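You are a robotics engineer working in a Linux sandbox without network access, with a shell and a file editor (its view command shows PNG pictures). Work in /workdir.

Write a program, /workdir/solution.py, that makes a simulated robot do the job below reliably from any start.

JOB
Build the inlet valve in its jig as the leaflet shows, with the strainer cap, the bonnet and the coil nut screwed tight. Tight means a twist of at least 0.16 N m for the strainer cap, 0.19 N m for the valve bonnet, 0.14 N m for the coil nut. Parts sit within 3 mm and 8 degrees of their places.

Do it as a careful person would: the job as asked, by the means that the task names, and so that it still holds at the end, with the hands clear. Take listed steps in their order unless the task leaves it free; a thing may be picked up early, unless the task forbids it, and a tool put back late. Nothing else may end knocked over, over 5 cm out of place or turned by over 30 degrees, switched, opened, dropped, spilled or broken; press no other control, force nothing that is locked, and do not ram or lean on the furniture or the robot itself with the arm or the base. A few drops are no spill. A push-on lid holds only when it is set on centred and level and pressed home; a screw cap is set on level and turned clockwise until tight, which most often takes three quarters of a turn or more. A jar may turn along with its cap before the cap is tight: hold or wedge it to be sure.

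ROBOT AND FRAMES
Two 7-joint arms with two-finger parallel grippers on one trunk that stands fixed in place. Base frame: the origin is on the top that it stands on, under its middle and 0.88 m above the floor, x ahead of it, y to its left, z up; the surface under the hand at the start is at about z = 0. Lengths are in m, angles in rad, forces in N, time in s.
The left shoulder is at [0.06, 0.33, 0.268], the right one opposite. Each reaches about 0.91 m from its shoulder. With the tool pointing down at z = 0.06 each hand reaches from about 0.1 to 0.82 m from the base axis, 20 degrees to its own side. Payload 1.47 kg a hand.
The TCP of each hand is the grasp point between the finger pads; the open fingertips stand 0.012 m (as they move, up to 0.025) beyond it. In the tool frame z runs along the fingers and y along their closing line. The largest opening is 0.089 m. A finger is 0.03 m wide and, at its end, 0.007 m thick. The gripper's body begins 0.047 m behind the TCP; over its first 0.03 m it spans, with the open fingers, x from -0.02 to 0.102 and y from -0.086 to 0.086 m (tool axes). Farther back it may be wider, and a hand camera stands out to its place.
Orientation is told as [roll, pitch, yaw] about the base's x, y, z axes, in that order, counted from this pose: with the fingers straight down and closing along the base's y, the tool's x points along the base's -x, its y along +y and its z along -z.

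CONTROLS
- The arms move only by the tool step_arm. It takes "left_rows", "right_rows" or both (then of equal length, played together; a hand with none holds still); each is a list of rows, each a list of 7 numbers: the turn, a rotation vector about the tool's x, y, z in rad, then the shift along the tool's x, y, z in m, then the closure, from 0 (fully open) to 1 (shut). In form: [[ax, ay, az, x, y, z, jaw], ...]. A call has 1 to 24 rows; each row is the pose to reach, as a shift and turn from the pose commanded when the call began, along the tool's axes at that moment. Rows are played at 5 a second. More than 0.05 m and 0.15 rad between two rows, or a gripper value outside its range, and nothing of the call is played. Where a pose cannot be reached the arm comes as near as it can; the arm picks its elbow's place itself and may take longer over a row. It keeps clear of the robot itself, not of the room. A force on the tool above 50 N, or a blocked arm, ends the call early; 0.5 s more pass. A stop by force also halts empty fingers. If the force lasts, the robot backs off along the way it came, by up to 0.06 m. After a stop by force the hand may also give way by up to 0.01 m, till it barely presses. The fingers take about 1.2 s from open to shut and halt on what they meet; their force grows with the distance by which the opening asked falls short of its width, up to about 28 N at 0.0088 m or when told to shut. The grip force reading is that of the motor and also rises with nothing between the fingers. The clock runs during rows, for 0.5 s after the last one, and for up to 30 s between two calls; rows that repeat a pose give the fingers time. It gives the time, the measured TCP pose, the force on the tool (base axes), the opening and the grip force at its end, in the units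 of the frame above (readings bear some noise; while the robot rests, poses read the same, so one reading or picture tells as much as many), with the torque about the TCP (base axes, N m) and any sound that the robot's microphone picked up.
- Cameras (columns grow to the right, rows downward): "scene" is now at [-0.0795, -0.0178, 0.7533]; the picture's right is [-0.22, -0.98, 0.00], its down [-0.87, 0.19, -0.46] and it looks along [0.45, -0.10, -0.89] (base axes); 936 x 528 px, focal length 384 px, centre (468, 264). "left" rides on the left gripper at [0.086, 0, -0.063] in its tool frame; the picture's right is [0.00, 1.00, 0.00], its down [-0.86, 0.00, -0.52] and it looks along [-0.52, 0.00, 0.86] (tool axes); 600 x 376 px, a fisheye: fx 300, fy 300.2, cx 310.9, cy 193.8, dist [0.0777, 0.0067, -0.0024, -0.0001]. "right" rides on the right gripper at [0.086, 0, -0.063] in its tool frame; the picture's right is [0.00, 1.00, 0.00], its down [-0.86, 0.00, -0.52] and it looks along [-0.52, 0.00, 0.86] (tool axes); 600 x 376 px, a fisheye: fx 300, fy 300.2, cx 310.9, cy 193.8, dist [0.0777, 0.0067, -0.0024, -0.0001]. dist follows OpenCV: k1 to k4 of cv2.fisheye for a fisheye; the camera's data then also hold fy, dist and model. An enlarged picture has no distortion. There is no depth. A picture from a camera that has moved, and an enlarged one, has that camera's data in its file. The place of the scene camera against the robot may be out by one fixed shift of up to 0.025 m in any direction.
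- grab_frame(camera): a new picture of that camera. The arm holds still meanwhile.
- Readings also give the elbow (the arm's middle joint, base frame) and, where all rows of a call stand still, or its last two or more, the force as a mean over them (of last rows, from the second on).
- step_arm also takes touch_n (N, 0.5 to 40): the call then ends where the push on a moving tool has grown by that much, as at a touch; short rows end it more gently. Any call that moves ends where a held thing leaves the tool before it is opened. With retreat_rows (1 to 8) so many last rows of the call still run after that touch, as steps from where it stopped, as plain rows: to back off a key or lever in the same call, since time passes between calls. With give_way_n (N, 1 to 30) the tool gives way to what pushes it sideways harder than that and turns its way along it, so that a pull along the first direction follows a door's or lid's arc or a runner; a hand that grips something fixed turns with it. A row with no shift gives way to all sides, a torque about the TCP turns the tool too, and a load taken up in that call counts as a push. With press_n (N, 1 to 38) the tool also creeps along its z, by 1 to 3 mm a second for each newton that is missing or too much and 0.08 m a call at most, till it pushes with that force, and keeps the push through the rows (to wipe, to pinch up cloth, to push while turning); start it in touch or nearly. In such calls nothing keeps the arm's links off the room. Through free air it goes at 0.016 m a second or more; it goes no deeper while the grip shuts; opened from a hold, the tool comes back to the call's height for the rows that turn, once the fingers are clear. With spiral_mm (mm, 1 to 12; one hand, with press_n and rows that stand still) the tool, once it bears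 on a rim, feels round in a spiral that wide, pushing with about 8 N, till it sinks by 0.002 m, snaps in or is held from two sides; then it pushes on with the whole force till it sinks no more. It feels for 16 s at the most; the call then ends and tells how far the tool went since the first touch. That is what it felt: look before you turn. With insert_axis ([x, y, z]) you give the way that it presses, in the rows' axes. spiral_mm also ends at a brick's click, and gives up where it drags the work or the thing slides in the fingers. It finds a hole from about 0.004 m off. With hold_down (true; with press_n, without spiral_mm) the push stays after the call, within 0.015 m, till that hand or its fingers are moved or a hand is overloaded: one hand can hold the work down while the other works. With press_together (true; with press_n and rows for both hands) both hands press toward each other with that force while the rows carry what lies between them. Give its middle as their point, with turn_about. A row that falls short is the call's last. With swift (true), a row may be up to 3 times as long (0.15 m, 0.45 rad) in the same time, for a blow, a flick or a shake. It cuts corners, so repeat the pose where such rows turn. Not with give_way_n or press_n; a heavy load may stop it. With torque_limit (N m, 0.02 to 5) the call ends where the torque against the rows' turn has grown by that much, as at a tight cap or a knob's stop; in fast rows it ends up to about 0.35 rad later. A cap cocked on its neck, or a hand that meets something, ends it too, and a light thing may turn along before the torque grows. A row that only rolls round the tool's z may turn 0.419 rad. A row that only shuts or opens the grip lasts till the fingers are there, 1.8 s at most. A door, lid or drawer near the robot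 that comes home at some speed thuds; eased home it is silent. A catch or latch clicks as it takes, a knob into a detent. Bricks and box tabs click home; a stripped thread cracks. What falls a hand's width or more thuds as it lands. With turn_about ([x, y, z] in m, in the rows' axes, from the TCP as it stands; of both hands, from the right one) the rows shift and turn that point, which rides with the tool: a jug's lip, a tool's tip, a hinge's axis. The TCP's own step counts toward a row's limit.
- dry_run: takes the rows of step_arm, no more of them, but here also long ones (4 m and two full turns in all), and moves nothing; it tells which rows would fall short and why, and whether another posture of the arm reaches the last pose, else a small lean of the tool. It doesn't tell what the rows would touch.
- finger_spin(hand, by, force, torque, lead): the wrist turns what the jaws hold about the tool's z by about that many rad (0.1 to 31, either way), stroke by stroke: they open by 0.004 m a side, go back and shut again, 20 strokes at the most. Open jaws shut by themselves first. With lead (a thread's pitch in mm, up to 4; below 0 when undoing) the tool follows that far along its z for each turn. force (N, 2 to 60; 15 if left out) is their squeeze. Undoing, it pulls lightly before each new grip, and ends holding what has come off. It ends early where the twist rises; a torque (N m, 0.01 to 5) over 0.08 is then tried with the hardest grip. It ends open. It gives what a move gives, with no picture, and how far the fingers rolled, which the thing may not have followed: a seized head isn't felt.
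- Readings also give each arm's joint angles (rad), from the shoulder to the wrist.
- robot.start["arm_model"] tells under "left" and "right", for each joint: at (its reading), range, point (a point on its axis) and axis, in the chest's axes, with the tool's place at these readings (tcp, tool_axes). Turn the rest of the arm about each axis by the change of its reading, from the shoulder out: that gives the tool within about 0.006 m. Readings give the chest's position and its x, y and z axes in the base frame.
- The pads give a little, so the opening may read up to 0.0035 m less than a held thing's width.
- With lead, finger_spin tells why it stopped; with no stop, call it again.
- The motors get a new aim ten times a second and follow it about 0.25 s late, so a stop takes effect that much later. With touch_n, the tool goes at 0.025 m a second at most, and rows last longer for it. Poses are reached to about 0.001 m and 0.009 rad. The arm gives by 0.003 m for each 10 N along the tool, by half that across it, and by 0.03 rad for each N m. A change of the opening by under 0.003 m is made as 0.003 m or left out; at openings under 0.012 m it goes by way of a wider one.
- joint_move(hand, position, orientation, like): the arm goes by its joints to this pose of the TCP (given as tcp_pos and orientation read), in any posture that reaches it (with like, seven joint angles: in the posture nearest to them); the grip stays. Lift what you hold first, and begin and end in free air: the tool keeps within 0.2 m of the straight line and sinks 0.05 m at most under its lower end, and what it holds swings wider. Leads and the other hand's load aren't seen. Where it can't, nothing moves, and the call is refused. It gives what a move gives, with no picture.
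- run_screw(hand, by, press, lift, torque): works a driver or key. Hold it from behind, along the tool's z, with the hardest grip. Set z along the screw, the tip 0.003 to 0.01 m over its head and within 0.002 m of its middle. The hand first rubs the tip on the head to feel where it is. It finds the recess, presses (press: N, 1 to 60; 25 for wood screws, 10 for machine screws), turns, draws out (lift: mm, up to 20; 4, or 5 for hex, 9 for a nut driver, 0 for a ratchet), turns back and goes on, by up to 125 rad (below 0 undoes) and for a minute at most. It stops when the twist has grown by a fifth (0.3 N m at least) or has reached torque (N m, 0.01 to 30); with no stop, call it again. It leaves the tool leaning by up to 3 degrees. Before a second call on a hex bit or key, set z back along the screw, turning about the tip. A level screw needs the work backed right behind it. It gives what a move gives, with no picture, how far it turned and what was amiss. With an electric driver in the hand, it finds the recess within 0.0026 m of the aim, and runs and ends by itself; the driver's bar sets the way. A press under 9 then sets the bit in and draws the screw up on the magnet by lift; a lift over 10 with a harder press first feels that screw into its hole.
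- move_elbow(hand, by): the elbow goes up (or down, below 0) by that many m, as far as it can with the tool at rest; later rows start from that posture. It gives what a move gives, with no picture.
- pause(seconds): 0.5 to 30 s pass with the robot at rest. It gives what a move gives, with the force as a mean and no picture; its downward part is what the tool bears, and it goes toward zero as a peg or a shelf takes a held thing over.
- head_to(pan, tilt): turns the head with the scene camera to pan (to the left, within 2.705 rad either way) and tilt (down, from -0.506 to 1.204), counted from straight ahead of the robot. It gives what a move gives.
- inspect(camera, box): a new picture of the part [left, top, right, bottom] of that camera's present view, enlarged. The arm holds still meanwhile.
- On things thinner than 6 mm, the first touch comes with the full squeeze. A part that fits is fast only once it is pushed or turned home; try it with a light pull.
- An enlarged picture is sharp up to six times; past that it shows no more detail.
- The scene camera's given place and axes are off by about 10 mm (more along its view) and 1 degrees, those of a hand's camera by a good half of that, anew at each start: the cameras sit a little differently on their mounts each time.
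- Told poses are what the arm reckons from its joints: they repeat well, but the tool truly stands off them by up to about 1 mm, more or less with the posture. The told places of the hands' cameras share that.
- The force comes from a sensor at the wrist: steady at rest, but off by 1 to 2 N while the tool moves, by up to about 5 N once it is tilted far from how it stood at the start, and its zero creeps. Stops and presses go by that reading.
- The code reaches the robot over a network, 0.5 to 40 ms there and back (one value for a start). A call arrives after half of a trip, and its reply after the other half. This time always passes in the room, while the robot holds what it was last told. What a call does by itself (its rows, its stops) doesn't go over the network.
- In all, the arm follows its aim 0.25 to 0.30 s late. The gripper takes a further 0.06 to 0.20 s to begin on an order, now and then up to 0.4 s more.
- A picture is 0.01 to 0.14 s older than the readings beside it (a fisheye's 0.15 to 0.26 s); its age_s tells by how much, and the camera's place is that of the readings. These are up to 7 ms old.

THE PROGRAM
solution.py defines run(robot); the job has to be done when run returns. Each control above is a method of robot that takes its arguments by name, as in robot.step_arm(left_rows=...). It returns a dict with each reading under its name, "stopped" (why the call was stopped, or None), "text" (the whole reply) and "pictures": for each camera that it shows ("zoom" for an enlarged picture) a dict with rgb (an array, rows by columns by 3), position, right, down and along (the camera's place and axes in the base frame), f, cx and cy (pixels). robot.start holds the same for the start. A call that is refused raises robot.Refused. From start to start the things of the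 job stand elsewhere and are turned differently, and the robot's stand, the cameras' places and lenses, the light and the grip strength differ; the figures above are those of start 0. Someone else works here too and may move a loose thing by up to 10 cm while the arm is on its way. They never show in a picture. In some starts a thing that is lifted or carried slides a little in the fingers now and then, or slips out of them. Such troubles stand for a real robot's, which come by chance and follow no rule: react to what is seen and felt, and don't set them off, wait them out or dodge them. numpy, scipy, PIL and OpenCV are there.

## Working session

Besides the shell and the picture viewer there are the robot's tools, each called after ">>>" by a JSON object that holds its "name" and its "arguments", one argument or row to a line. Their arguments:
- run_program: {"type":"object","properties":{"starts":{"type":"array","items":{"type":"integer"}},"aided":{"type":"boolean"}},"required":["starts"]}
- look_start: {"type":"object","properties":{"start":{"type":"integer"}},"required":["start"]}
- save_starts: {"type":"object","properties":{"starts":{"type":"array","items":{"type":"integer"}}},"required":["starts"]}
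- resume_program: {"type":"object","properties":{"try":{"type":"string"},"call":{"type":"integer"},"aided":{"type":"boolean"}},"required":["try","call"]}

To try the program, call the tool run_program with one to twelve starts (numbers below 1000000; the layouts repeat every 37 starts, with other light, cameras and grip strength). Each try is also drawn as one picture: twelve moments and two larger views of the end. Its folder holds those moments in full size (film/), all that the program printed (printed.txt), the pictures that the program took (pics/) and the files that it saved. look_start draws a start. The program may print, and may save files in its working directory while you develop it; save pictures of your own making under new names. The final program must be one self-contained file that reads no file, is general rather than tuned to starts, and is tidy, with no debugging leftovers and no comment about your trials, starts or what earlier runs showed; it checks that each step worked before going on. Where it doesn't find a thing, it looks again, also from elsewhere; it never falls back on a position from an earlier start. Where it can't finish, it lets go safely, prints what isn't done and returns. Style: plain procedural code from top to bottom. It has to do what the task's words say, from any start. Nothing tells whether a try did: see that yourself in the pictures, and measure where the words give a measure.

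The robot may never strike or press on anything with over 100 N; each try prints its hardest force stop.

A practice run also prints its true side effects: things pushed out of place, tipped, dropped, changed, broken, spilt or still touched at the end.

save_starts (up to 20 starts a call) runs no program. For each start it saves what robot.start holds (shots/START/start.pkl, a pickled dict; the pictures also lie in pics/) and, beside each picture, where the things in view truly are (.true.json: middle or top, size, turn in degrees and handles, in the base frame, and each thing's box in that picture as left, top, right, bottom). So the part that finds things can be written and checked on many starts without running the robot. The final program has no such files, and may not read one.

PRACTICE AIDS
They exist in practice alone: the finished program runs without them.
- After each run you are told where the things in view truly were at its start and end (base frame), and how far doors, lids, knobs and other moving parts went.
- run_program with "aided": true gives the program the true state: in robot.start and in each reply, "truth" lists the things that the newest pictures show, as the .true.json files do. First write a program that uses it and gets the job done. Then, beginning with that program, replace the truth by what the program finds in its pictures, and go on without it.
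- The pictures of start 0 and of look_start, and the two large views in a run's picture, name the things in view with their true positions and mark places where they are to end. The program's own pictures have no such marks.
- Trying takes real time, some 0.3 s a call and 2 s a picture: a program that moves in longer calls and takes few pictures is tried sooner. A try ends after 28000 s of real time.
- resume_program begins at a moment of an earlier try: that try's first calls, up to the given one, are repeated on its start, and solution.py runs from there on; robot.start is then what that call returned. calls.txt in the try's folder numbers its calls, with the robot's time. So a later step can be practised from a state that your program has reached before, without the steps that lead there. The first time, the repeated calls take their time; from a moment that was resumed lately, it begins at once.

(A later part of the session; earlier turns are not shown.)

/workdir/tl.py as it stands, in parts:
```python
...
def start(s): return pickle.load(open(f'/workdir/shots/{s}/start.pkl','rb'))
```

View /workdir/pics/m.png

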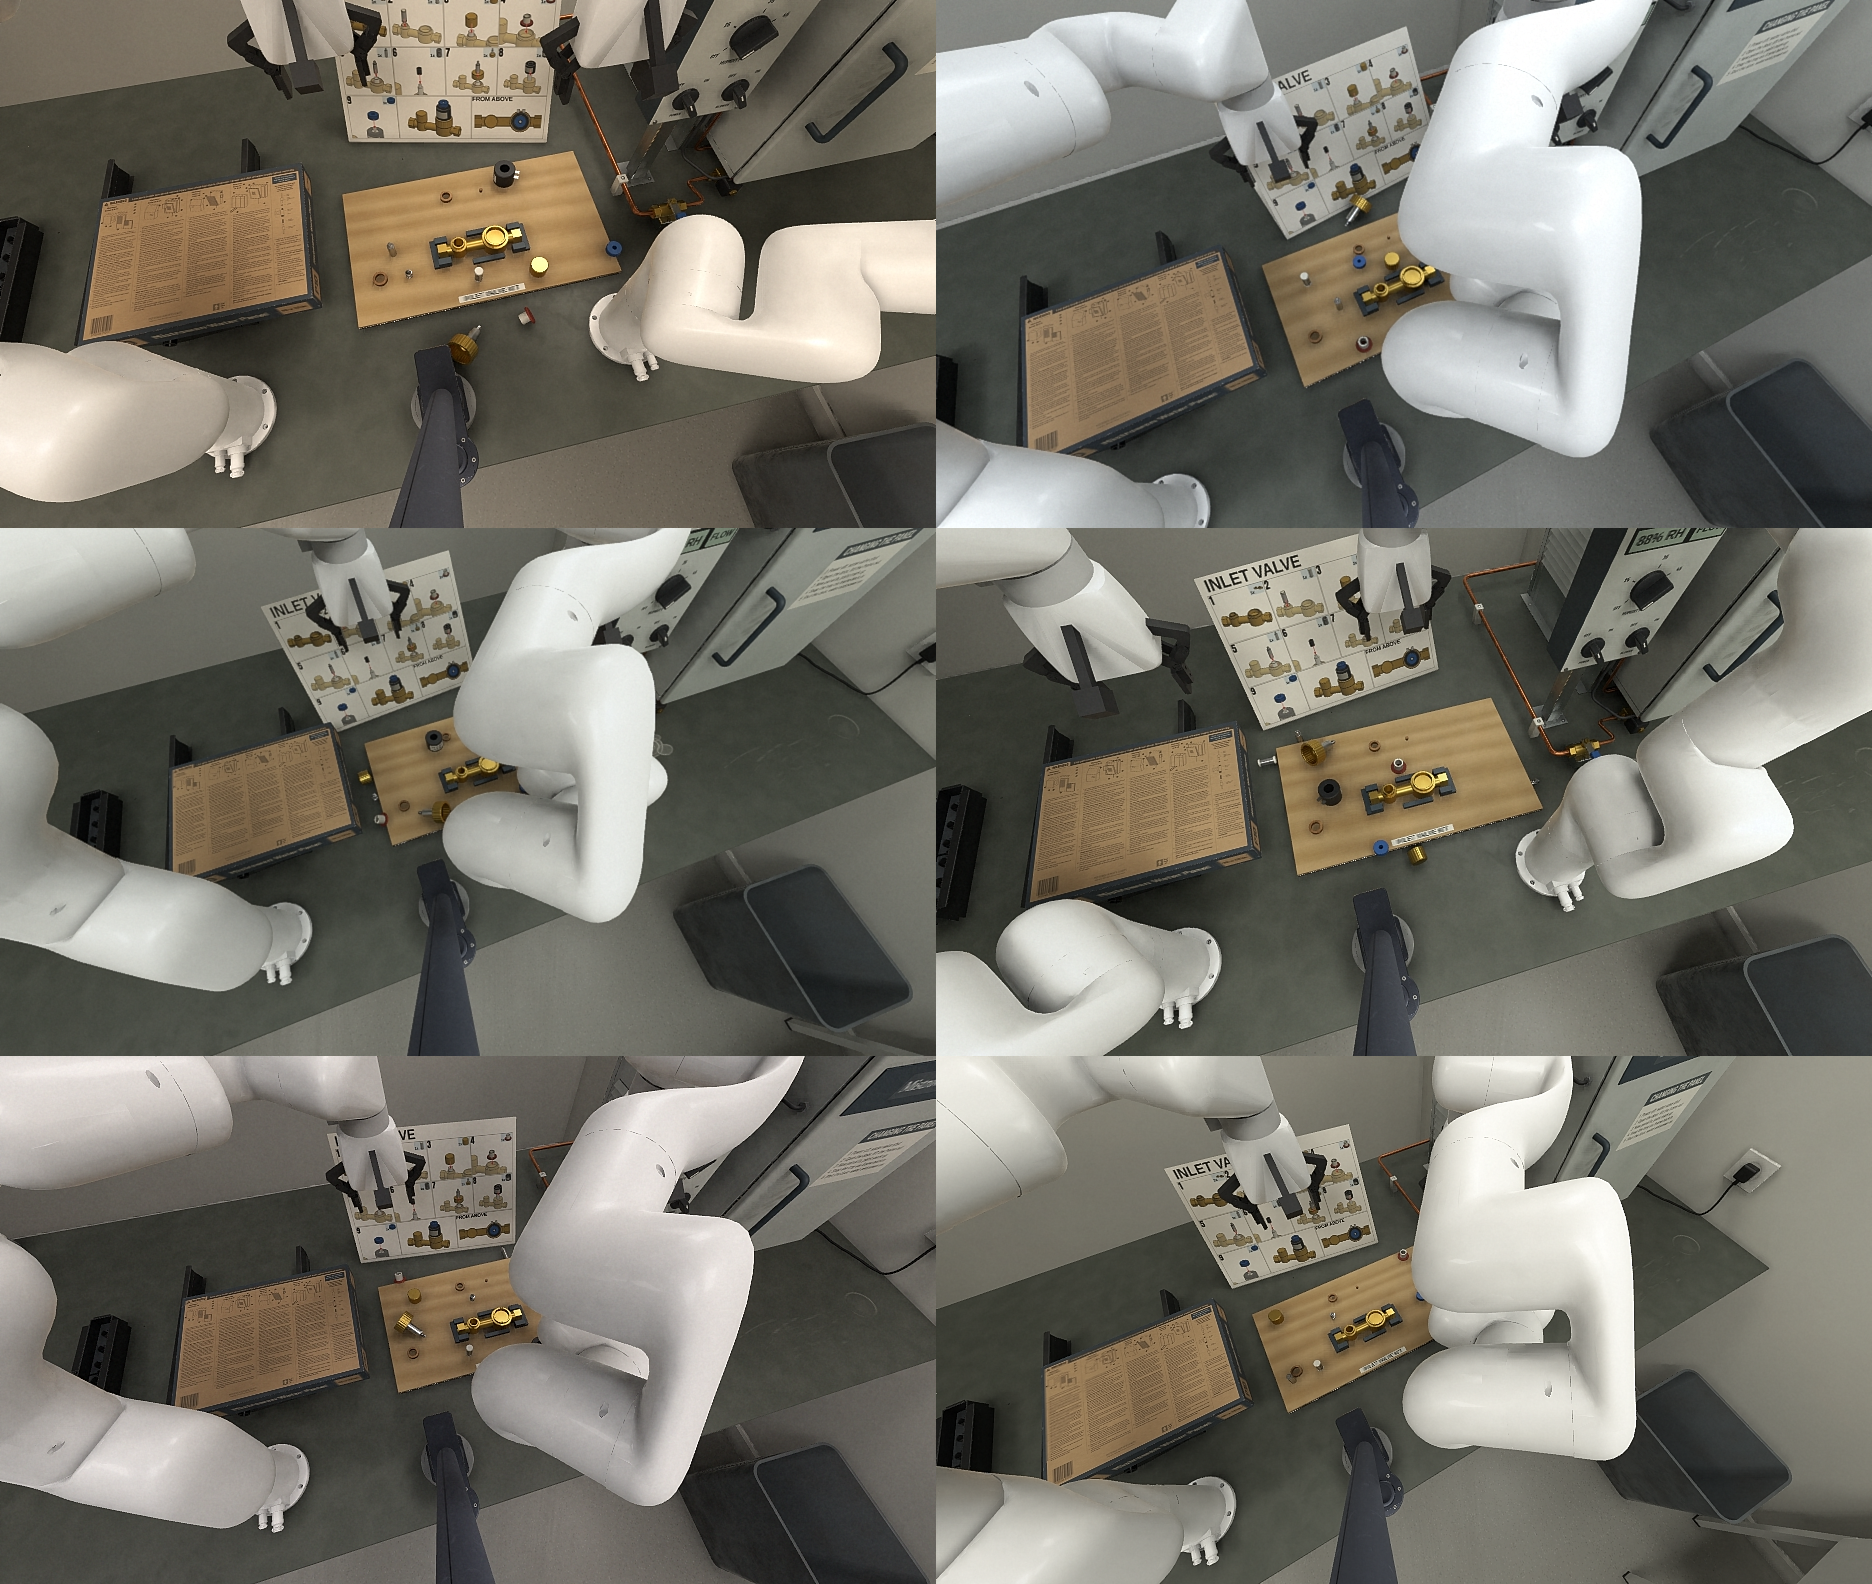

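```bash
cd /workdir; cat > solution.py <<'E'
import numpy as np, time
def run(robot):
    print([m for m in dir(robot) if not m.startswith('_')])
    print(robot.start.get('truth'))
    r=robot.joint_move(hand='left',position=[0.35,0.25,0.35],orientation=[0,0,0])
    print(r['text']); print(r.keys())
    r=robot.head_to(pan=-0.1,tilt=0.85)
    print(r['text'])
    r=robot.inspect(camera='scene',box=[330,150,590,340])
    print(r['text'], {k:(v if k!='rgb' else v.shape) for k,v in r['pictures']['zoom'].items()})
    r=robot.grab_frame(camera='scene')
    print(r['text'])
    r=robot.head_to(pan=-0.25,tilt=1.15)
    r=robot.inspect(camera='scene',box=[330,150,590,340])
E
```

```text
(no output)
```

>>> {"name": "run_program", "arguments": {
  "starts": [3],
  "aided": true
}}

```text
start 3: the program ran to its end; ended at 4 s after 6 calls; force stops 0; side effects: none; picture: runs/004_start3/film.png
truly, at the start (base frame, m): mesh strainer middle [0.386, 0.001, 0.03], turned 30.0 degrees; valve diaphragm middle [0.196, -0.194, 0.022], turned -115.0 degrees; valve plunger middle [0.241, 0.015, 0.033], turned 0.0 degrees; plunger spring middle [0.283, 0.038, 0.02], turned -53.0 degrees; solenoid coil middle [0.292, -0.287, 0.03], turned 178.0 degrees; strainer cap middle [0.334, 0.118, 0.024], turned -106.0 degrees; valve bonnet middle [0.401, -0.188, 0.029], turned -20.0 degrees; coil nut middle [0.149, -0.113, 0.01], turned 77.0 degrees; power switch middle [0.314, -0.445, 0.246], turned to 0.0 degrees (shut 0.0, open 70.0); humidity dial middle [0.315, -0.485, 0.348], turned to 0.0 degrees (shut 0.0, open 270.0); blower switch middle [0.314, -0.525, 0.246], turned to 0.0 degrees (shut 0.0, open 70.0); water valve lever middle [0.206, -0.475, 0.065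], turned to 0.0 degrees (shut 0.0, open 90.0); valve leaflet middle [0.59, -0.097, 0.133], turned -84.0 degrees; inlet valve body middle [0.265, -0.119, 0.03], turned -90.0 degrees; valve kit board middle [0.3, -0.12, 0.015], turned -90.0 degrees; water panel carton middle [0.323, 0.338, 0.082], turned -90.0 degrees
truly, at the end (base frame, m): mesh strainer middle [0.386, 0.001, 0.03], turned 30.0 degrees; valve diaphragm middle [0.196, -0.194, 0.022], turned -115.0 degrees; valve plunger middle [0.241, 0.015, 0.033], turned 0.0 degrees; plunger spring middle [0.283, 0.038, 0.02], turned -53.0 degrees; solenoid coil middle [0.292, -0.287, 0.03], turned 178.0 degrees; strainer cap middle [0.334, 0.118, 0.024], turned -106.0 degrees; valve bonnet middle [0.401, -0.188, 0.029], turned -20.0 degrees; coil nut middle [0.149, -0.113, 0.01], turned 77.0 degrees; power switch middle [0.314, -0.445, 0.246], turned to 0.0 degrees (shut 0.0, open 70.0); humidity dial middle [0.315, -0.485, 0.348], turned to 0.0 degrees (shut 0.0, open 270.0); blower switch middle [0.314, -0.525, 0.246], turned to 0.0 degrees (shut 0.0, open 70.0); water panel carton middle [0.323, 0.338, 0.082], turned -90.0 degrees; water valve lever middle [0.206, -0.475, 0.065], turned to 0.0 degrees (shut 0.0, open 90.0); valve leaflet middle [0.59, -0.097, 0.133], turned -84.0 degrees; new pad frame middle [0.392, 0.421, 0.029], turned -92.0 degrees; inlet valve body middle [0.265, -0.119, 0.03], turned -90.0 degrees
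truly, parts that move: power switch turns from 0 (shut) to 70 (open) degrees: 0 at the start, 0 to 0 on the way, 0 at the end; humidity dial turns from 0 (shut) to 270 (open) degrees: 0 at the start, 0 to 0 on the way, 0 at the end; blower switch turns from 0 (shut) to 70 (open) degrees: 0 at the start, 0 to 0 on the way, 0 at the end; water valve lever turns from 0 (shut) to 90 (open) degrees: 0 at the start, 0 to 0 on the way, 0 at the end
ze': [0.48, 0.28, 0.03], 'yaw': -90.0, 'tilt': 0, 'foot_top_z': [0.0, 0.03]}, {'name': 'water panel carton', 'centre': [0.323, 0.338, 0.082], 'size': [0.346, 0.264, 0.05], 'yaw': -90.0, 'tilt': 0, 'foot_top_z': [0.057, 0.107]}]
t: 1.5
left_tcp_pos: [0.3498, 0.2503, 0.3499]
left_orientation: [0.0, 0.002, 0.004]
left_contact_force: [0.1, -0.1, 0.0]
left_wrist_torque: [0.01, 0.02, 0.0]
left_grip_width: 0.0888
left_gripper_force: 0.1
left_joint angles: [0.834, -0.661, -0.382, 2.22, -0.23, 1.55, -2.606]
left_elbow: [-0.0201, 0.4479, 0.5291]
right_tcp_pos: [0.4201, -0.3295, 0.2925]
right_orientation: [0.0, -0.001, 0.0]
right_contact_force: [0.0, 0.0, -0.1]
right_wrist_torque: [0.0, 0.0, 0.0]
right_grip_width: 0.0888
right_gripper_force: 0.1
right_joint angles: [-1.038, -0.642, 0.799, 2.227, 0.452, 1.41, 2.717]
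right_elbow: [0.0179, -0.1851, 0.5251]
chest position: [0.0001, -0.0001, 0.2681]
chest axes: [[1.0, 0.0001, 0.0], [-0.0001, 1.0, 0.0], [0.0, 0.0, 1.0]]
head pan, tilt: [0.005, 1.124]
dict_keys(['stopped', 'text', 't', 'left_tcp_pos', 'left_orientation', 'left_contact_force', 'left_wrist_torque', 'left_grip_width', 'left_gripper_force', 'left_joint angles', 'left_elbow', 'right_tcp_pos', 'right_orientation', 'right_contact_force', 'right_wrist_torque', 'right_grip_width', 'right_gripper_force', 'right_joint angles', 'right_elbow', 'chest position', 'chest axes', 'head pan, tilt', 'truth', 'pictures'])
t: 2.7
left_tcp_pos: [0.3498, 0.2502, 0.3499]
left_orientation: [0.002, 0.002, 0.004]
left_contact_force: [0.1, 0.0, 0.0]
left_wrist_torque: [0.0, 0.02, 0.0]
left_grip_width: 0.0888
left_gripper_force: 0.0
left_joint angles: [0.834, -0.661, -0.38, 2.22, -0.232, 1.55, -2.606]
left_elbow: [-0.021, 0.4479, 0.5289]
right_tcp_pos: [0.42, -0.33, 0.2925]
right_orientation: [0.0, -0.001, -0.002]
right_contact_force: [-0.1, 0.0, -0.2]
right_wrist_torque: [0.0, -0.01, 0.0]
right_grip_width: 0.0888
right_gripper_force: 0.1
right_joint angles: [-1.038, -0.642, 0.799, 2.227, 0.45, 1.41, 2.716]
right_elbow: [0.0179, -0.1851, 0.5251]
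chest position: [0.0001, -0.0001, 0.2681]
chest axes: [[1.0, 0.0, 0.0], [0.0, 1.0, 0.0], [0.0, 0.0, 1.0]]
head pan, tilt: [-0.099, 0.85]
2.78 times; it has an f, cx and cy of its own {'position': array([-0.0559, -0.0103,  0.7758]), 'right': array([-0.0986, -0.9951,  0.    ]), 'down': array([-0.7473,  0.074 , -0.6603]), 'along': array([ 0.6571, -0.0651, -0.751 ]), 'f': 1049.5, 'cx': 490.2, 'cy': 316.8, 'age_s': 0.031, 'rgb': (528, 936, 3)}
taken
```

```bash
cd /workdir; ls -R runs/004_start3; cat runs/004_start3/calls.txt; head -c 1500 runs/004_start3/printed.txt
```

```text
runs/004_start3:
calls.txt
film
film.png
pics
printed.txt
solution.py

runs/004_start3/film:
00_0s.png
01_0s.png
02_0s.png
03_3s.png
04_3s.png
05_3s.png
06_3s.png
07_3s.png
08_3s.png
09_4s.png
10_4s.png
11_4s.png

runs/004_start3/pics:
000_left.json
000_left.png
000_right.json
000_right.png
000_scene.json
000_scene.png
003_zoom.json
003_zoom.png
004_scene.json
004_scene.png
006_zoom.json
006_zoom.png
1 1.5 s joint_move
2 2.7 s head_to
3 2.8 s inspect
4 2.8 s grab_frame
5 4.0 s head_to
6 4.1 s inspect
['Refused', 'start']
[{'name': 'mesh strainer', 'centre': [0.386, 0.001, 0.03], 'size': [0.015, 0.015, 0.036], 'yaw': 30.0, 'tilt': 0, 'foot_top_z': [0.012, 0.048]}, {'name': 'valve diaphragm', 'centre': [0.196, -0.194, 0.022], 'size': [0.032, 0.032, 0.02], 'yaw': -115.0, 'tilt': 0, 'foot_top_z': [0.012, 0.032]}, {'name': 'valve plunger', 'centre': [0.241, 0.015, 0.033], 'size': [0.013, 0.013, 0.042], 'yaw': 0.0, 'tilt': 0, 'foot_top_z': [0.012, 0.054]}, {'name': 'plunger spring', 'centre': [0.283, 0.038, 0.02], 'size': [0.012, 0.012, 0.016], 'yaw': -53.0, 'tilt': 0, 'foot_top_z': [0.012, 0.028]}, {'name': 'solenoid coil', 'centre': [0.292, -0.287, 0.03], 'size': [0.042, 0.05, 0.036], 'yaw': 178.0, 'tilt':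 0, 'foot_top_z': [0.012, 0.049]}, {'name': 'strainer cap', 'centre': [0.334, 0.118, 0.024], 'size': [0.032, 0.032, 0.024], 'yaw': -106.0, 'tilt': 0, 'foot_top_z': [0.012, 0.036]}, {'name': 'valve bonnet', 'centre': [0.401, -0.188, 0.029], 'size': [0.05, 0.05, 0.071], 'yaw': -20.0, 'tilt': 113, 'foot_top_z': [-0.008, 0.066]}, {'name': 'coil nut', 'centre': [0.149, -0.113, 0.01], 'size': [0.028, 0.028, 0.014], 'yaw': 77.0, 'tilt': 32, 'foot_top_z': [-0.005, 0.025]}, {'name': 'power switch', 'centre': [0.314, -0.445, 0.246], 'handles': [[0.306, -0.445, 0.246]], 'moves': 'turns', 'axis': [1.0, 0.0, 0.0], 'pivot': [0.324, -0.445, 0.246], 'now': 0.0, 'shut_open': [0.0, 70.0]}, {'name': 'humidity dial', 'centre': [0.315, -0.485, 0.348], 'handles': [[0.306, -0.485, 0.348]], 'moves'
```

View /workdir/runs/004_start3/pics/003_zoom.png

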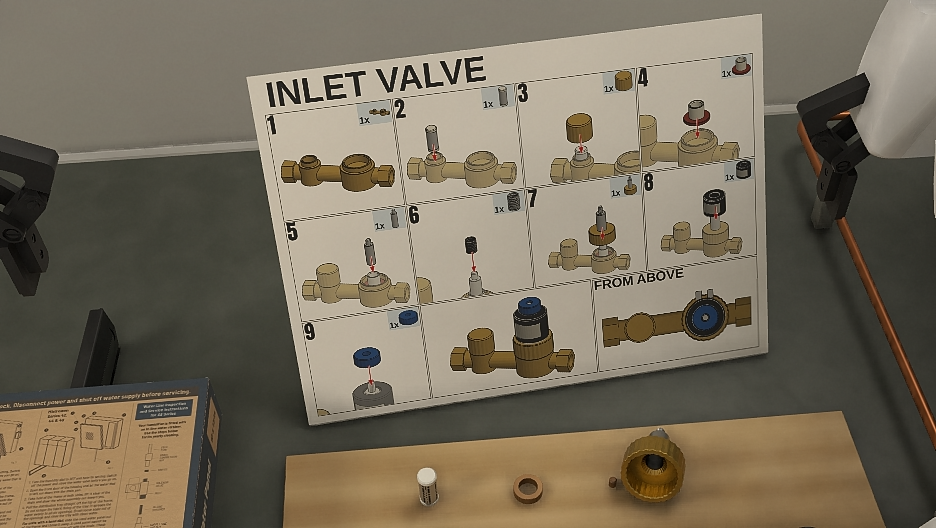

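View /workdir/runs/004_start3/pics/006_zoom.png

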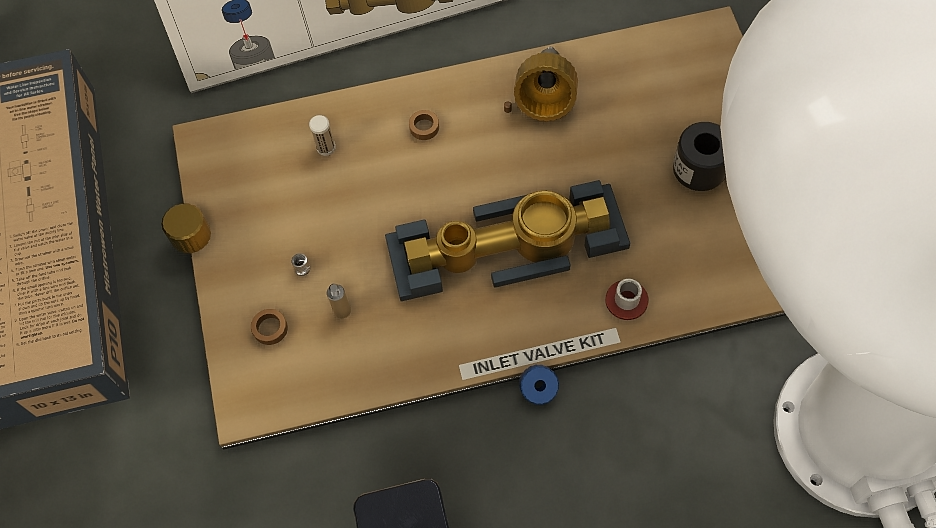

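View /workdir/runs/004_start3/film.png

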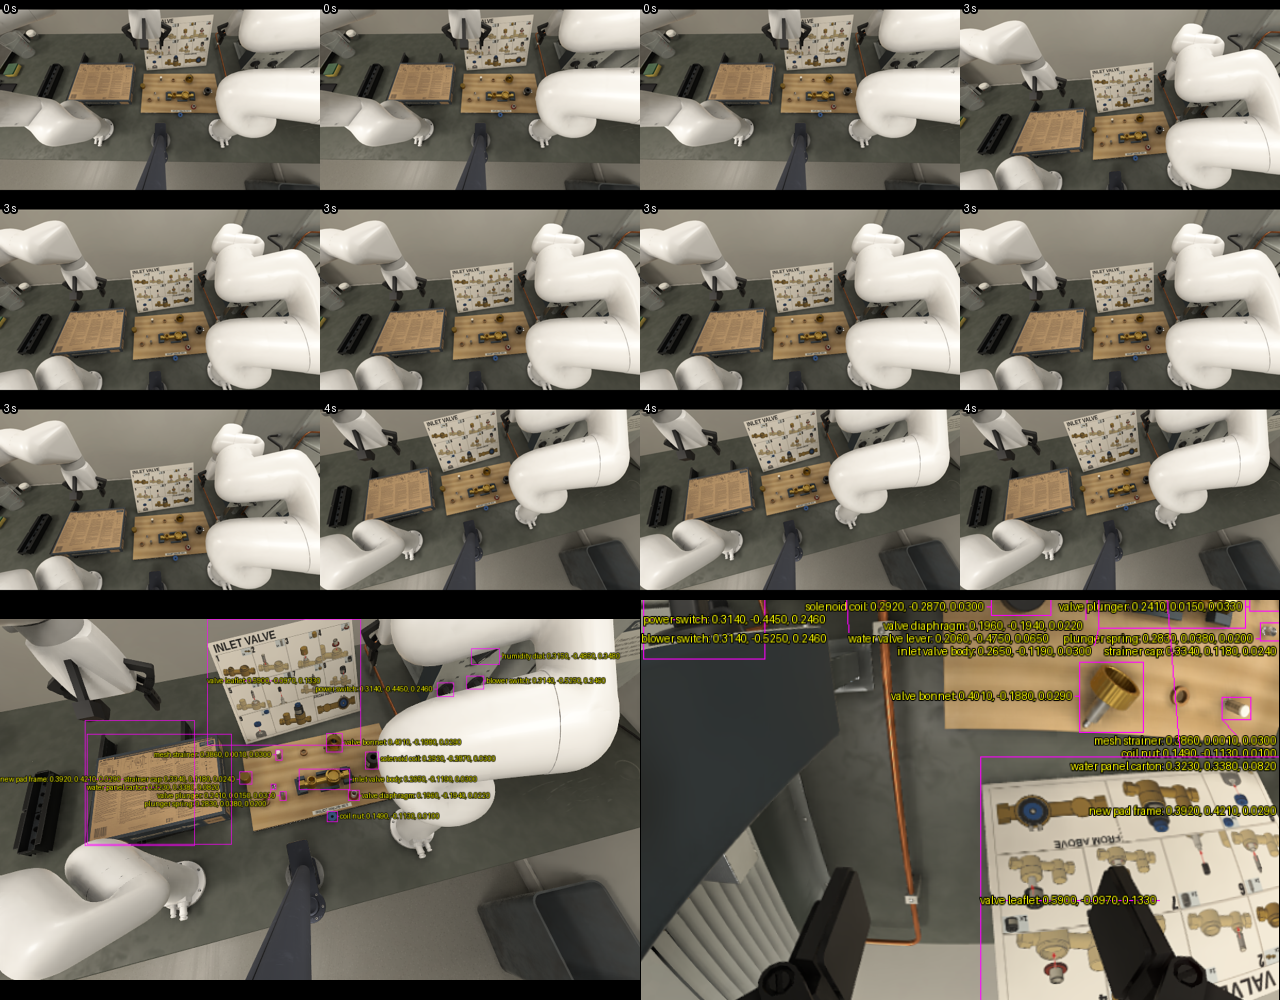

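```bash
cd /workdir; cat > solution.py <<'E'
import numpy as np, time, cv2
def proj(c,P):
    d=np.array(P)-c['position']; x,y,z=d@c['right'],d@c['down'],d@c['along']
    if c.get('model')=='fisheye':
        r=np.hypot(x,y); th=np.arctan2(r,z); k=c['dist']
        td=th*(1+k[0]*th**2+k[1]*th**4+k[2]*th**6+k[3]*th**8)
        return np.array([c['cx']+c['f']*td*x/r,c['cy']+c['fy']*td*y/r])
    return np.array([c['cx']+c['f']*x/z,c['cy']+c['f']*y/z])
def run(robot):
    T={t['name']:t for t in robot.start['truth']}
    r=robot.joint_move(hand='left',position=[0.35,0.25,0.35],orientation=[0,0,0])
    r=robot.head_to(pan=-0.1,tilt=0.85)
    c=r['pictures']['scene']
    for (u,v) in [(430,200),(500,195),(440,262),(510,252)]:
        r=robot.inspect(camera='scene',box=[u-70,v-40,u+70,v+40])
    for n in ['mesh strainer','strainer cap','valve diaphragm','valve plunger','plunger spring','valve bonnet','inlet valve body']:
        p=np.array(T[n]['centre'])
        r=robot.joint_move(hand='left',position=[p[0],p[1],p[2]+0.12],orientation=[0,0,0])
        r=robot.grab_frame(camera='left')
        c=r['pictures']['left']; u,v=proj(c,p)
        w=60 if 'body' not in n else 140
        r=robot.inspect(camera='left',box=[int(u-w),int(v-w*.63),int(u+w),int(v+w*.63)])
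        print(n,u,v,r['text'],{k:(v if k!='rgb' else v.shape) for k,v in r['pictures']['zoom'].items()})
E
```

```text
(no output)
```

>>> {"name": "run_program", "arguments": {
  "starts": [3],
  "aided": true
}}

```text
start 3: the program crashed; ended at 3 s after 2 calls; force stops 0; side effects: none; picture: runs/005_start3/film.png
truly, at the start (base frame, m): mesh strainer middle [0.386, 0.001, 0.03], turned 30.0 degrees; valve diaphragm middle [0.196, -0.194, 0.022], turned -115.0 degrees; valve plunger middle [0.241, 0.015, 0.033], turned 0.0 degrees; plunger spring middle [0.283, 0.038, 0.02], turned -53.0 degrees; solenoid coil middle [0.292, -0.287, 0.03], turned 178.0 degrees; strainer cap middle [0.334, 0.118, 0.024], turned -106.0 degrees; valve bonnet middle [0.401, -0.188, 0.029], turned -20.0 degrees; coil nut middle [0.149, -0.113, 0.01], turned 77.0 degrees; power switch middle [0.314, -0.445, 0.246], turned to 0.0 degrees (shut 0.0, open 70.0); humidity dial middle [0.315, -0.485, 0.348], turned to 0.0 degrees (shut 0.0, open 270.0); blower switch middle [0.314, -0.525, 0.246], turned to 0.0 degrees (shut 0.0, open 70.0); water valve lever middle [0.206, -0.475, 0.065], turned to 0.0 degrees (shut 0.0, open 90.0); valve leaflet middle [0.59, -0.097, 0.133], turned -84.0 degrees; inlet valve body middle [0.265, -0.119, 0.03], turned -90.0 degrees; valve kit board middle [0.3, -0.12, 0.015], turned -90.0 degrees; water panel carton middle [0.323, 0.338, 0.082], turned -90.0 degrees
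truly, at the end (base frame, m): mesh strainer middle [0.386, 0.001, 0.03], turned 30.0 degrees; valve diaphragm middle [0.196, -0.194, 0.022], turned -115.0 degrees; valve plunger middle [0.241, 0.015, 0.033], turned 0.0 degrees; plunger spring middle [0.283, 0.038, 0.02], turned -53.0 degrees; solenoid coil middle [0.292, -0.287, 0.03], turned 178.0 degrees; strainer cap middle [0.334, 0.118, 0.024], turned -106.0 degrees; valve bonnet middle [0.401, -0.188, 0.029], turned -20.0 degrees; coil nut middle [0.149, -0.113, 0.01], turned 77.0 degrees; power switch middle [0.314, -0.445, 0.246], turned to 0.0 degrees (shut 0.0, open 70.0); blower switch middle [0.314, -0.525, 0.246], turned to 0.0 degrees (shut 0.0, open 70.0); water panel carton middle [0.323, 0.338, 0.082], turned -90.0 degrees; water valve lever middle [0.206, -0.475, 0.065], turned to 0.0 degrees (shut 0.0, open 90.0); valve leaflet middle [0.59, -0.097, 0.133], turned -84.0 degrees; new pad frame middle [0.392, 0.421, 0.029], turned -92.0 degrees; inlet valve body middle [0.265, -0.119, 0.03], turned -90.0 degrees; valve kit board middle [0.3, -0.12, 0.015], turned -90.0 degrees
truly, parts that move: power switch turns from 0 (shut) to 70 (open) degrees: 0 at the start, 0 to 0 on the way, 0 at the end; humidity dial turns from 0 (shut) to 270 (open) degrees: 0 at the start, 0 to 0 on the way, 0 at the end; blower switch turns from 0 (shut) to 70 (open) degrees: 0 at the start, 0 to 0 on the way, 0 at the end; water valve lever turns from 0 (shut) to 90 (open) degrees: 0 at the start, 0 to 0 on the way, 0 at the end
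Traceback (most recent call last):
  File "solution.py", line 13, in run
    c=r['pictures']['scene']
      ~~~~~~~~~~~~~^^^^^^^^^
KeyError: 'scene'
```

```bash
cd /workdir; sed -i "/c=r\['pictures'\]\['scene'\]/d" solution.py
```

```text
(no output)
```

>>> {"name": "run_program", "arguments": {
  "starts": [3],
  "aided": true
}}

```text
start 3: the program ran to its end; ended at 18 s after 27 calls; force stops 0; side effects: none; picture: runs/006_start3/film.png
truly, at the start (base frame, m): mesh strainer middle [0.386, 0.001, 0.03], turned 30.0 degrees; valve diaphragm middle [0.196, -0.194, 0.022], turned -115.0 degrees; valve plunger middle [0.241, 0.015, 0.033], turned 0.0 degrees; plunger spring middle [0.283, 0.038, 0.02], turned -53.0 degrees; solenoid coil middle [0.292, -0.287, 0.03], turned 178.0 degrees; strainer cap middle [0.334, 0.118, 0.024], turned -106.0 degrees; valve bonnet middle [0.401, -0.188, 0.029], turned -20.0 degrees; coil nut middle [0.149, -0.113, 0.01], turned 77.0 degrees; power switch middle [0.314, -0.445, 0.246], turned to 0.0 degrees (shut 0.0, open 70.0); humidity dial middle [0.315, -0.485, 0.348], turned to 0.0 degrees (shut 0.0, open 270.0); blower switch middle [0.314, -0.525, 0.246], turned to 0.0 degrees (shut 0.0, open 70.0); water valve lever middle [0.206, -0.475, 0.065], turned to 0.0 degrees (shut 0.0, open 90.0); valve leaflet middle [0.59, -0.097, 0.133], turned -84.0 degrees; inlet valve body middle [0.265, -0.119, 0.03], turned -90.0 degrees; valve kit board middle [0.3, -0.12, 0.015], turned -90.0 degrees; water panel carton middle [0.323, 0.338, 0.082], turned -90.0 degrees
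truly, at the end (base frame, m): mesh strainer middle [0.386, 0.001, 0.03], turned 30.0 degrees; valve diaphragm middle [0.196, -0.194, 0.022], turned -115.0 degrees; valve plunger middle [0.241, 0.015, 0.033], turned 0.0 degrees; plunger spring middle [0.283, 0.038, 0.02], turned -53.0 degrees; solenoid coil middle [0.292, -0.287, 0.03], turned 178.0 degrees; strainer cap middle [0.334, 0.118, 0.024], turned -106.0 degrees; valve bonnet middle [0.401, -0.188, 0.029], turned -20.0 degrees; coil nut middle [0.149, -0.113, 0.01], turned 77.0 degrees; inlet valve body middle [0.265, -0.119, 0.03], turned -90.0 degrees; valve kit board middle [0.3, -0.12, 0.015], turned -90.0 degrees; power switch middle [0.314, -0.445, 0.246], turned to 0.0 degrees (shut 0.0, open 70.0); blower switch middle [0.314, -0.525, 0.246], turned to 0.0 degrees (shut 0.0, open 70.0); valve leaflet middle [0.59, -0.097, 0.133], turned -84.0 degrees; water valve lever middle [0.206, -0.475, 0.065], turned to 0.0 degrees (shut 0.0, open 90.0)
truly, parts that move: power switch turns from 0 (shut) to 70 (open) degrees: 0 at the start, 0 to 0 on the way, 0 at the end; humidity dial turns from 0 (shut) to 270 (open) degrees: 0 at the start, 0 to 0 on the way, 0 at the end; blower switch turns from 0 (shut) to 70 (open) degrees: 0 at the start, 0 to 0 on the way, 0 at the end; water valve lever turns from 0 (shut) to 90 (open) degrees: 0 at the start, 0 to 0 on the way, 0 at the end
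 161.66892394211368 4.88 times; it has an f, cx and cy of its own {'position': array([0.3   , 0.    , 0.2151]), 'right': array([-0.0021,  1.    ,  0.004 ]), 'down': array([ 8.569e-01, -3.000e-04,  5.156e-01]), 'along': array([ 0.5156,  0.0046, -0.8569]), 'f': 1462.9, 'cx': 299.2, 'cy': 463.9, 'age_s': 0.197, 'rgb': (600, 600, 3)}
strainer cap 312.7188537891225 160.77607890928755 4.88 times; it has an f, cx and cy of its own {'position': array([0.2485, 0.1165, 0.2084]), 'right': array([9.0e-04, 1.0e+00, 1.3e-03]), 'down': array([ 0.8556, -0.0015,  0.5177]), 'along': array([ 5.177e-01,  7.000e-04, -8.556e-01]), 'f': 1462.9, 'cx': 293.9, 'cy': 468.8, 'age_s': 0.213, 'rgb': (600, 600, 3)}
valve diaphragm 309.9046078188655 160.0237109933127 4.88 times; it has an f, cx and cy of its own {'position': array([ 0.1107, -0.1937,  0.2064]), 'right': array([-0.0022,  1.    ,  0.001 ]), 'down': array([0.8548, 0.0014, 0.519 ]), 'along': array([ 0.519 ,  0.002 , -0.8548]), 'f': 1462.9, 'cx': 309.6, 'cy': 471.4, 'age_s': 0.191, 'rgb': (600, 600, 3)}
valve plunger 312.1463296541902 161.3583973060219 4.88 times; it has an f, cx and cy of its own {'position': array([0.1551, 0.0138, 0.2175]), 'right': array([9.0e-04, 1.0e+00, 2.4e-03]), 'down': array([ 0.8558, -0.002 ,  0.5173]), 'along': array([ 0.5173,  0.0016, -0.8558]), 'f': 1464.5, 'cx': 294.2, 'cy': 464.1, 'age_s': 0.188, 'rgb': (600, 600, 3)}
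plunger spring 311.69987016273154 161.11255323682306 4.88 times; it has an f, cx and cy of its own {'position': array([0.1975, 0.0371, 0.2047]), 'right': array([-2.0e-04,  1.0e+00,  1.8e-03]), 'down': array([ 8.564e-01, -8.000e-04,  5.162e-01]), 'along': array([ 0.5162,  0.0017, -0.8564]), 'f': 1462.9, 'cx': 299.2, 'cy': 466.1, 'age_s': 0.191, 'rgb': (600, 600, 3)}
valve bonnet 311.2296173346147 161.22441282542422 4.88 times; it has an f, cx and cy of its own {'position': array([ 0.3149, -0.1883,  0.2138]), 'right': array([0.0018, 1.    , 0.0013]), 'down': array([ 0.8554, -0.0022,  0.5179]), 'along': array([ 5.179e-01,  2.000e-04, -8.554e-01]), 'f': 1462.9, 'cx': 299.2, 'cy': 463.9, 'age_s': 0.183, 'rgb': (600, 600, 3)}
inlet valve body 312.31729016770686 160.1973933769558 1.93 times; it has an f, cx and cy of its own {'position': array([ 0.1797, -0.1196,  0.2141]), 'right': array([ 5.0e-04,  1.0e+00, -1.7e-03]), 'down': array([8.547e-01, 4.000e-04, 5.191e-01]), 'along': array([ 0.5191, -0.0017, -0.8547]), 'f': 579.4, 'cx': 297.2, 'cy': 375.5, 'age_s': 0.187, 'rgb': (600, 600, 3)}
```

```bash
cd /workdir; ls runs/006_start3/pics/*.png; cat > mont.py <<'E'
import sys,cv2,numpy as np
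def mont(ims,cols,out,w=None):
    ims=[cv2.imread(i) if isinstance(i,str) else i for i in ims]
    if w: ims=[cv2.resize(i,(w,int(i.shape[0]*w/i.shape[1])),interpolation=cv2.INTER_AREA if i.shape[1]>w else cv2.INTER_CUBIC) for i in ims]
    H=max(i.shape[0] for i in ims); W=max(i.shape[1] for i in ims)
    rows=(len(ims)+cols-1)//cols
    m=np.zeros((rows*H,cols*W,3),np.uint8)
    for k,i in enumerate(ims): m[k//cols*H:k//cols*H+i.shape[0],k%cols*W:k%cols*W+i.shape[1]]=i
    cv2.imwrite(out,m)
if __name__=='__main__':
    mont(sys.argv[4:],int(sys.argv[2]),sys.argv[1],int(sys.argv[3]) or None)
E
cd runs/006_start3/pics; python3 /workdir/mont.py /workdir/pics/a.png 2 0 00[3-6]_zoom.png; python3 /workdir/mont.py /workdir/pics/b.png 4 480 009_zoom.png 01*_zoom.png 02*_zoom.png 026_left.png
```

```text
runs/006_start3/pics/000_left.png
runs/006_start3/pics/000_right.png
runs/006_start3/pics/000_scene.png
runs/006_start3/pics/003_zoom.png
runs/006_start3/pics/004_zoom.png
runs/006_start3/pics/005_zoom.png
runs/006_start3/pics/006_zoom.png
runs/006_start3/pics/008_left.png
runs/006_start3/pics/009_zoom.png
runs/006_start3/pics/012_left.png
runs/006_start3/pics/013_zoom.png
runs/006_start3/pics/015_left.png
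runs/006_start3/pics/016_zoom.png
runs/006_start3/pics/018_left.png
runs/006_start3/pics/019_zoom.png
runs/006_start3/pics/022_left.png
runs/006_start3/pics/023_zoom.png
runs/006_start3/pics/025_left.png
runs/006_start3/pics/026_zoom.png
runs/006_start3/pics/029_left.png
runs/006_start3/pics/030_zoom.png[ WARN:0@0.061] global loadsave.cpp:275 findDecoder imread_('026_left.png'): can't open/read file: check file path/integrity
Traceback (most recent call last):
  File "/workdir/mont.py", line 11, in <module>
    mont(sys.argv[4:],int(sys.argv[2]),sys.argv[1],int(sys.argv[3]) or None)
    ~~~~^^^^^^^^^^^^^^^^^^^^^^^^^^^^^^^^^^^^^^^^^^^^^^^^^^^^^^^^^^^^^^^^^^^^
  File "/workdir/mont.py", line 4, in mont
    if w: ims=[cv2.resize(i,(w,int(i.shape[0]*w/i.shape[1])),interpolation=cv2.INTER_AREA if i.shape[1]>w else cv2.INTER_CUBIC) for i in ims]
                                   ^^^^^^^
AttributeError: 'NoneType' object has no attribute 'shape'
```

View /workdir/pics/a.png

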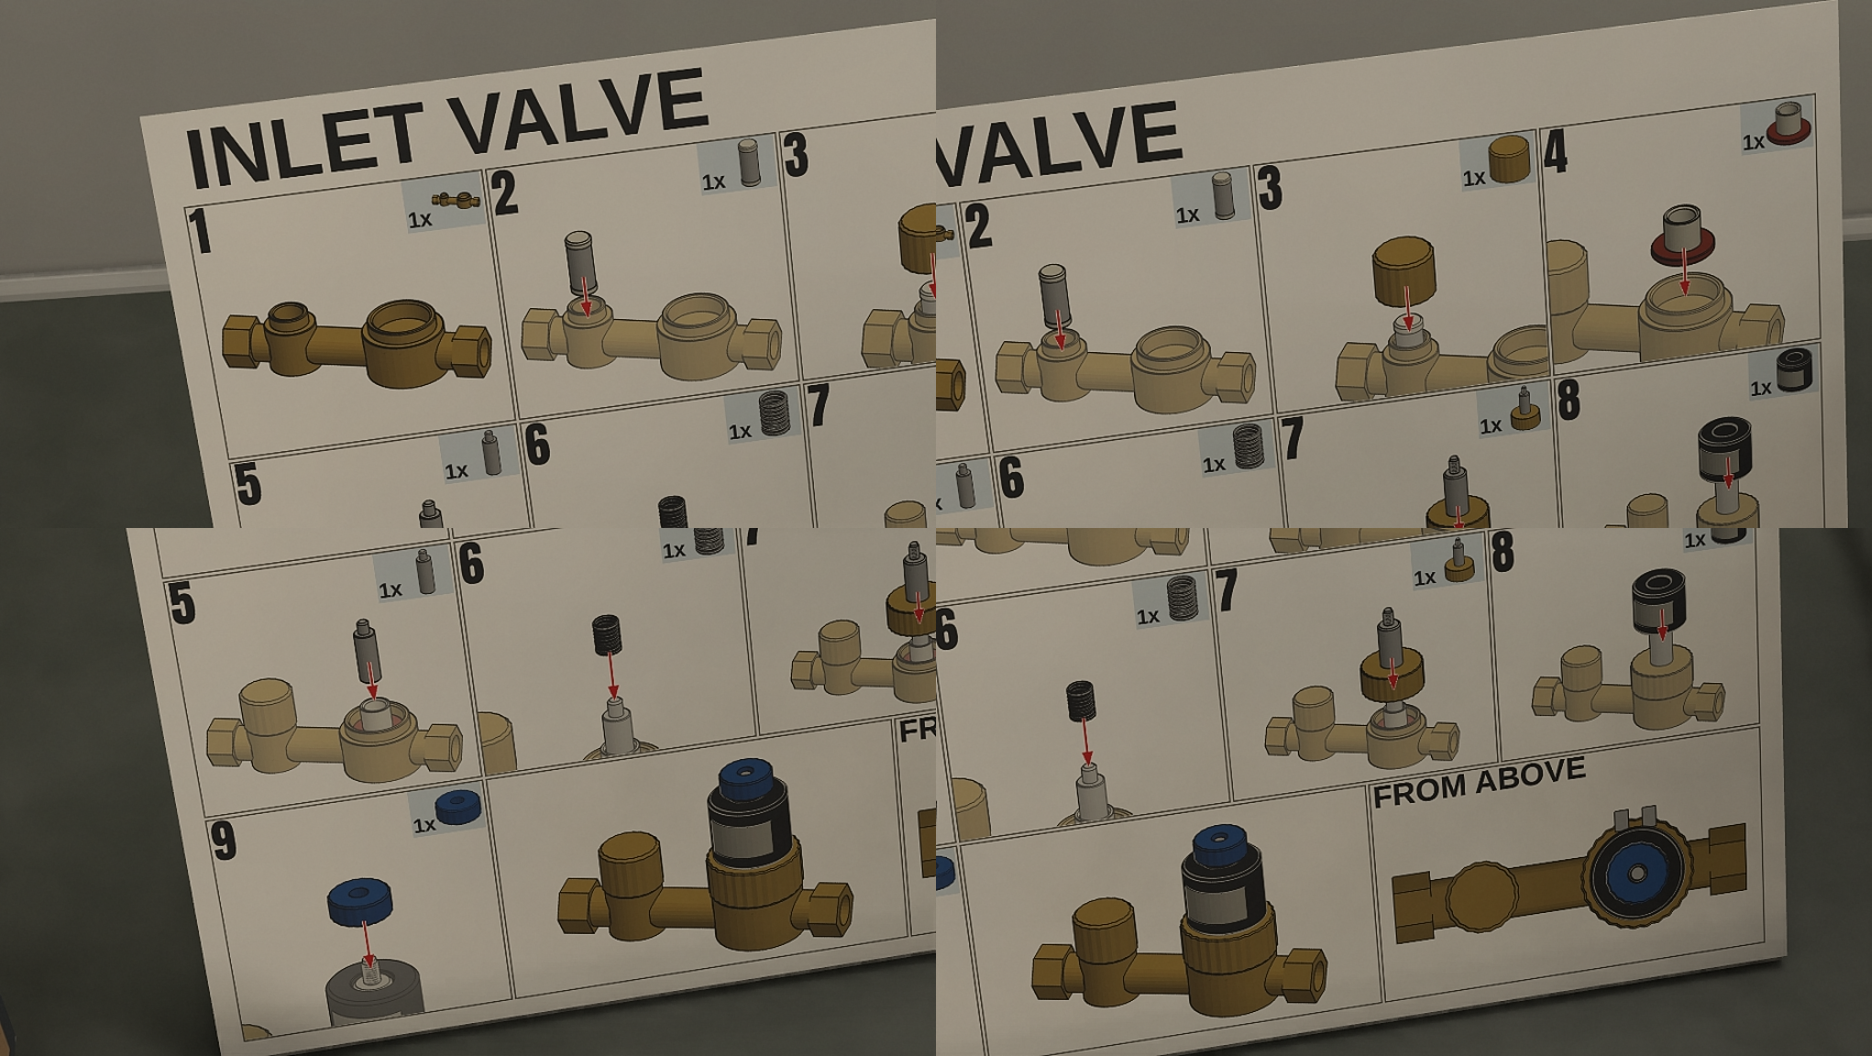

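View /workdir/pics/b.png

```text
The path /workdir/pics/b.png does not exist. Please provide a valid path.
```

```bash
cd /workdir/runs/006_start3/pics; python3 /workdir/mont.py /workdir/pics/b.png 4 480 009_zoom.png 01*_zoom.png 02*_zoom.png 030_zoom.png 029_left.png; cat ../calls.txt | sed -n 8,16p
```

```text
8 4.7 s grab_frame
9 4.7 s inspect
10 6.8 s joint_move
11 6.8 s grab_frame
12 6.8 s inspect
13 9.2 s joint_move
14 9.3 s grab_frame
15 9.3 s inspect
16 11.6 s joint_move
```

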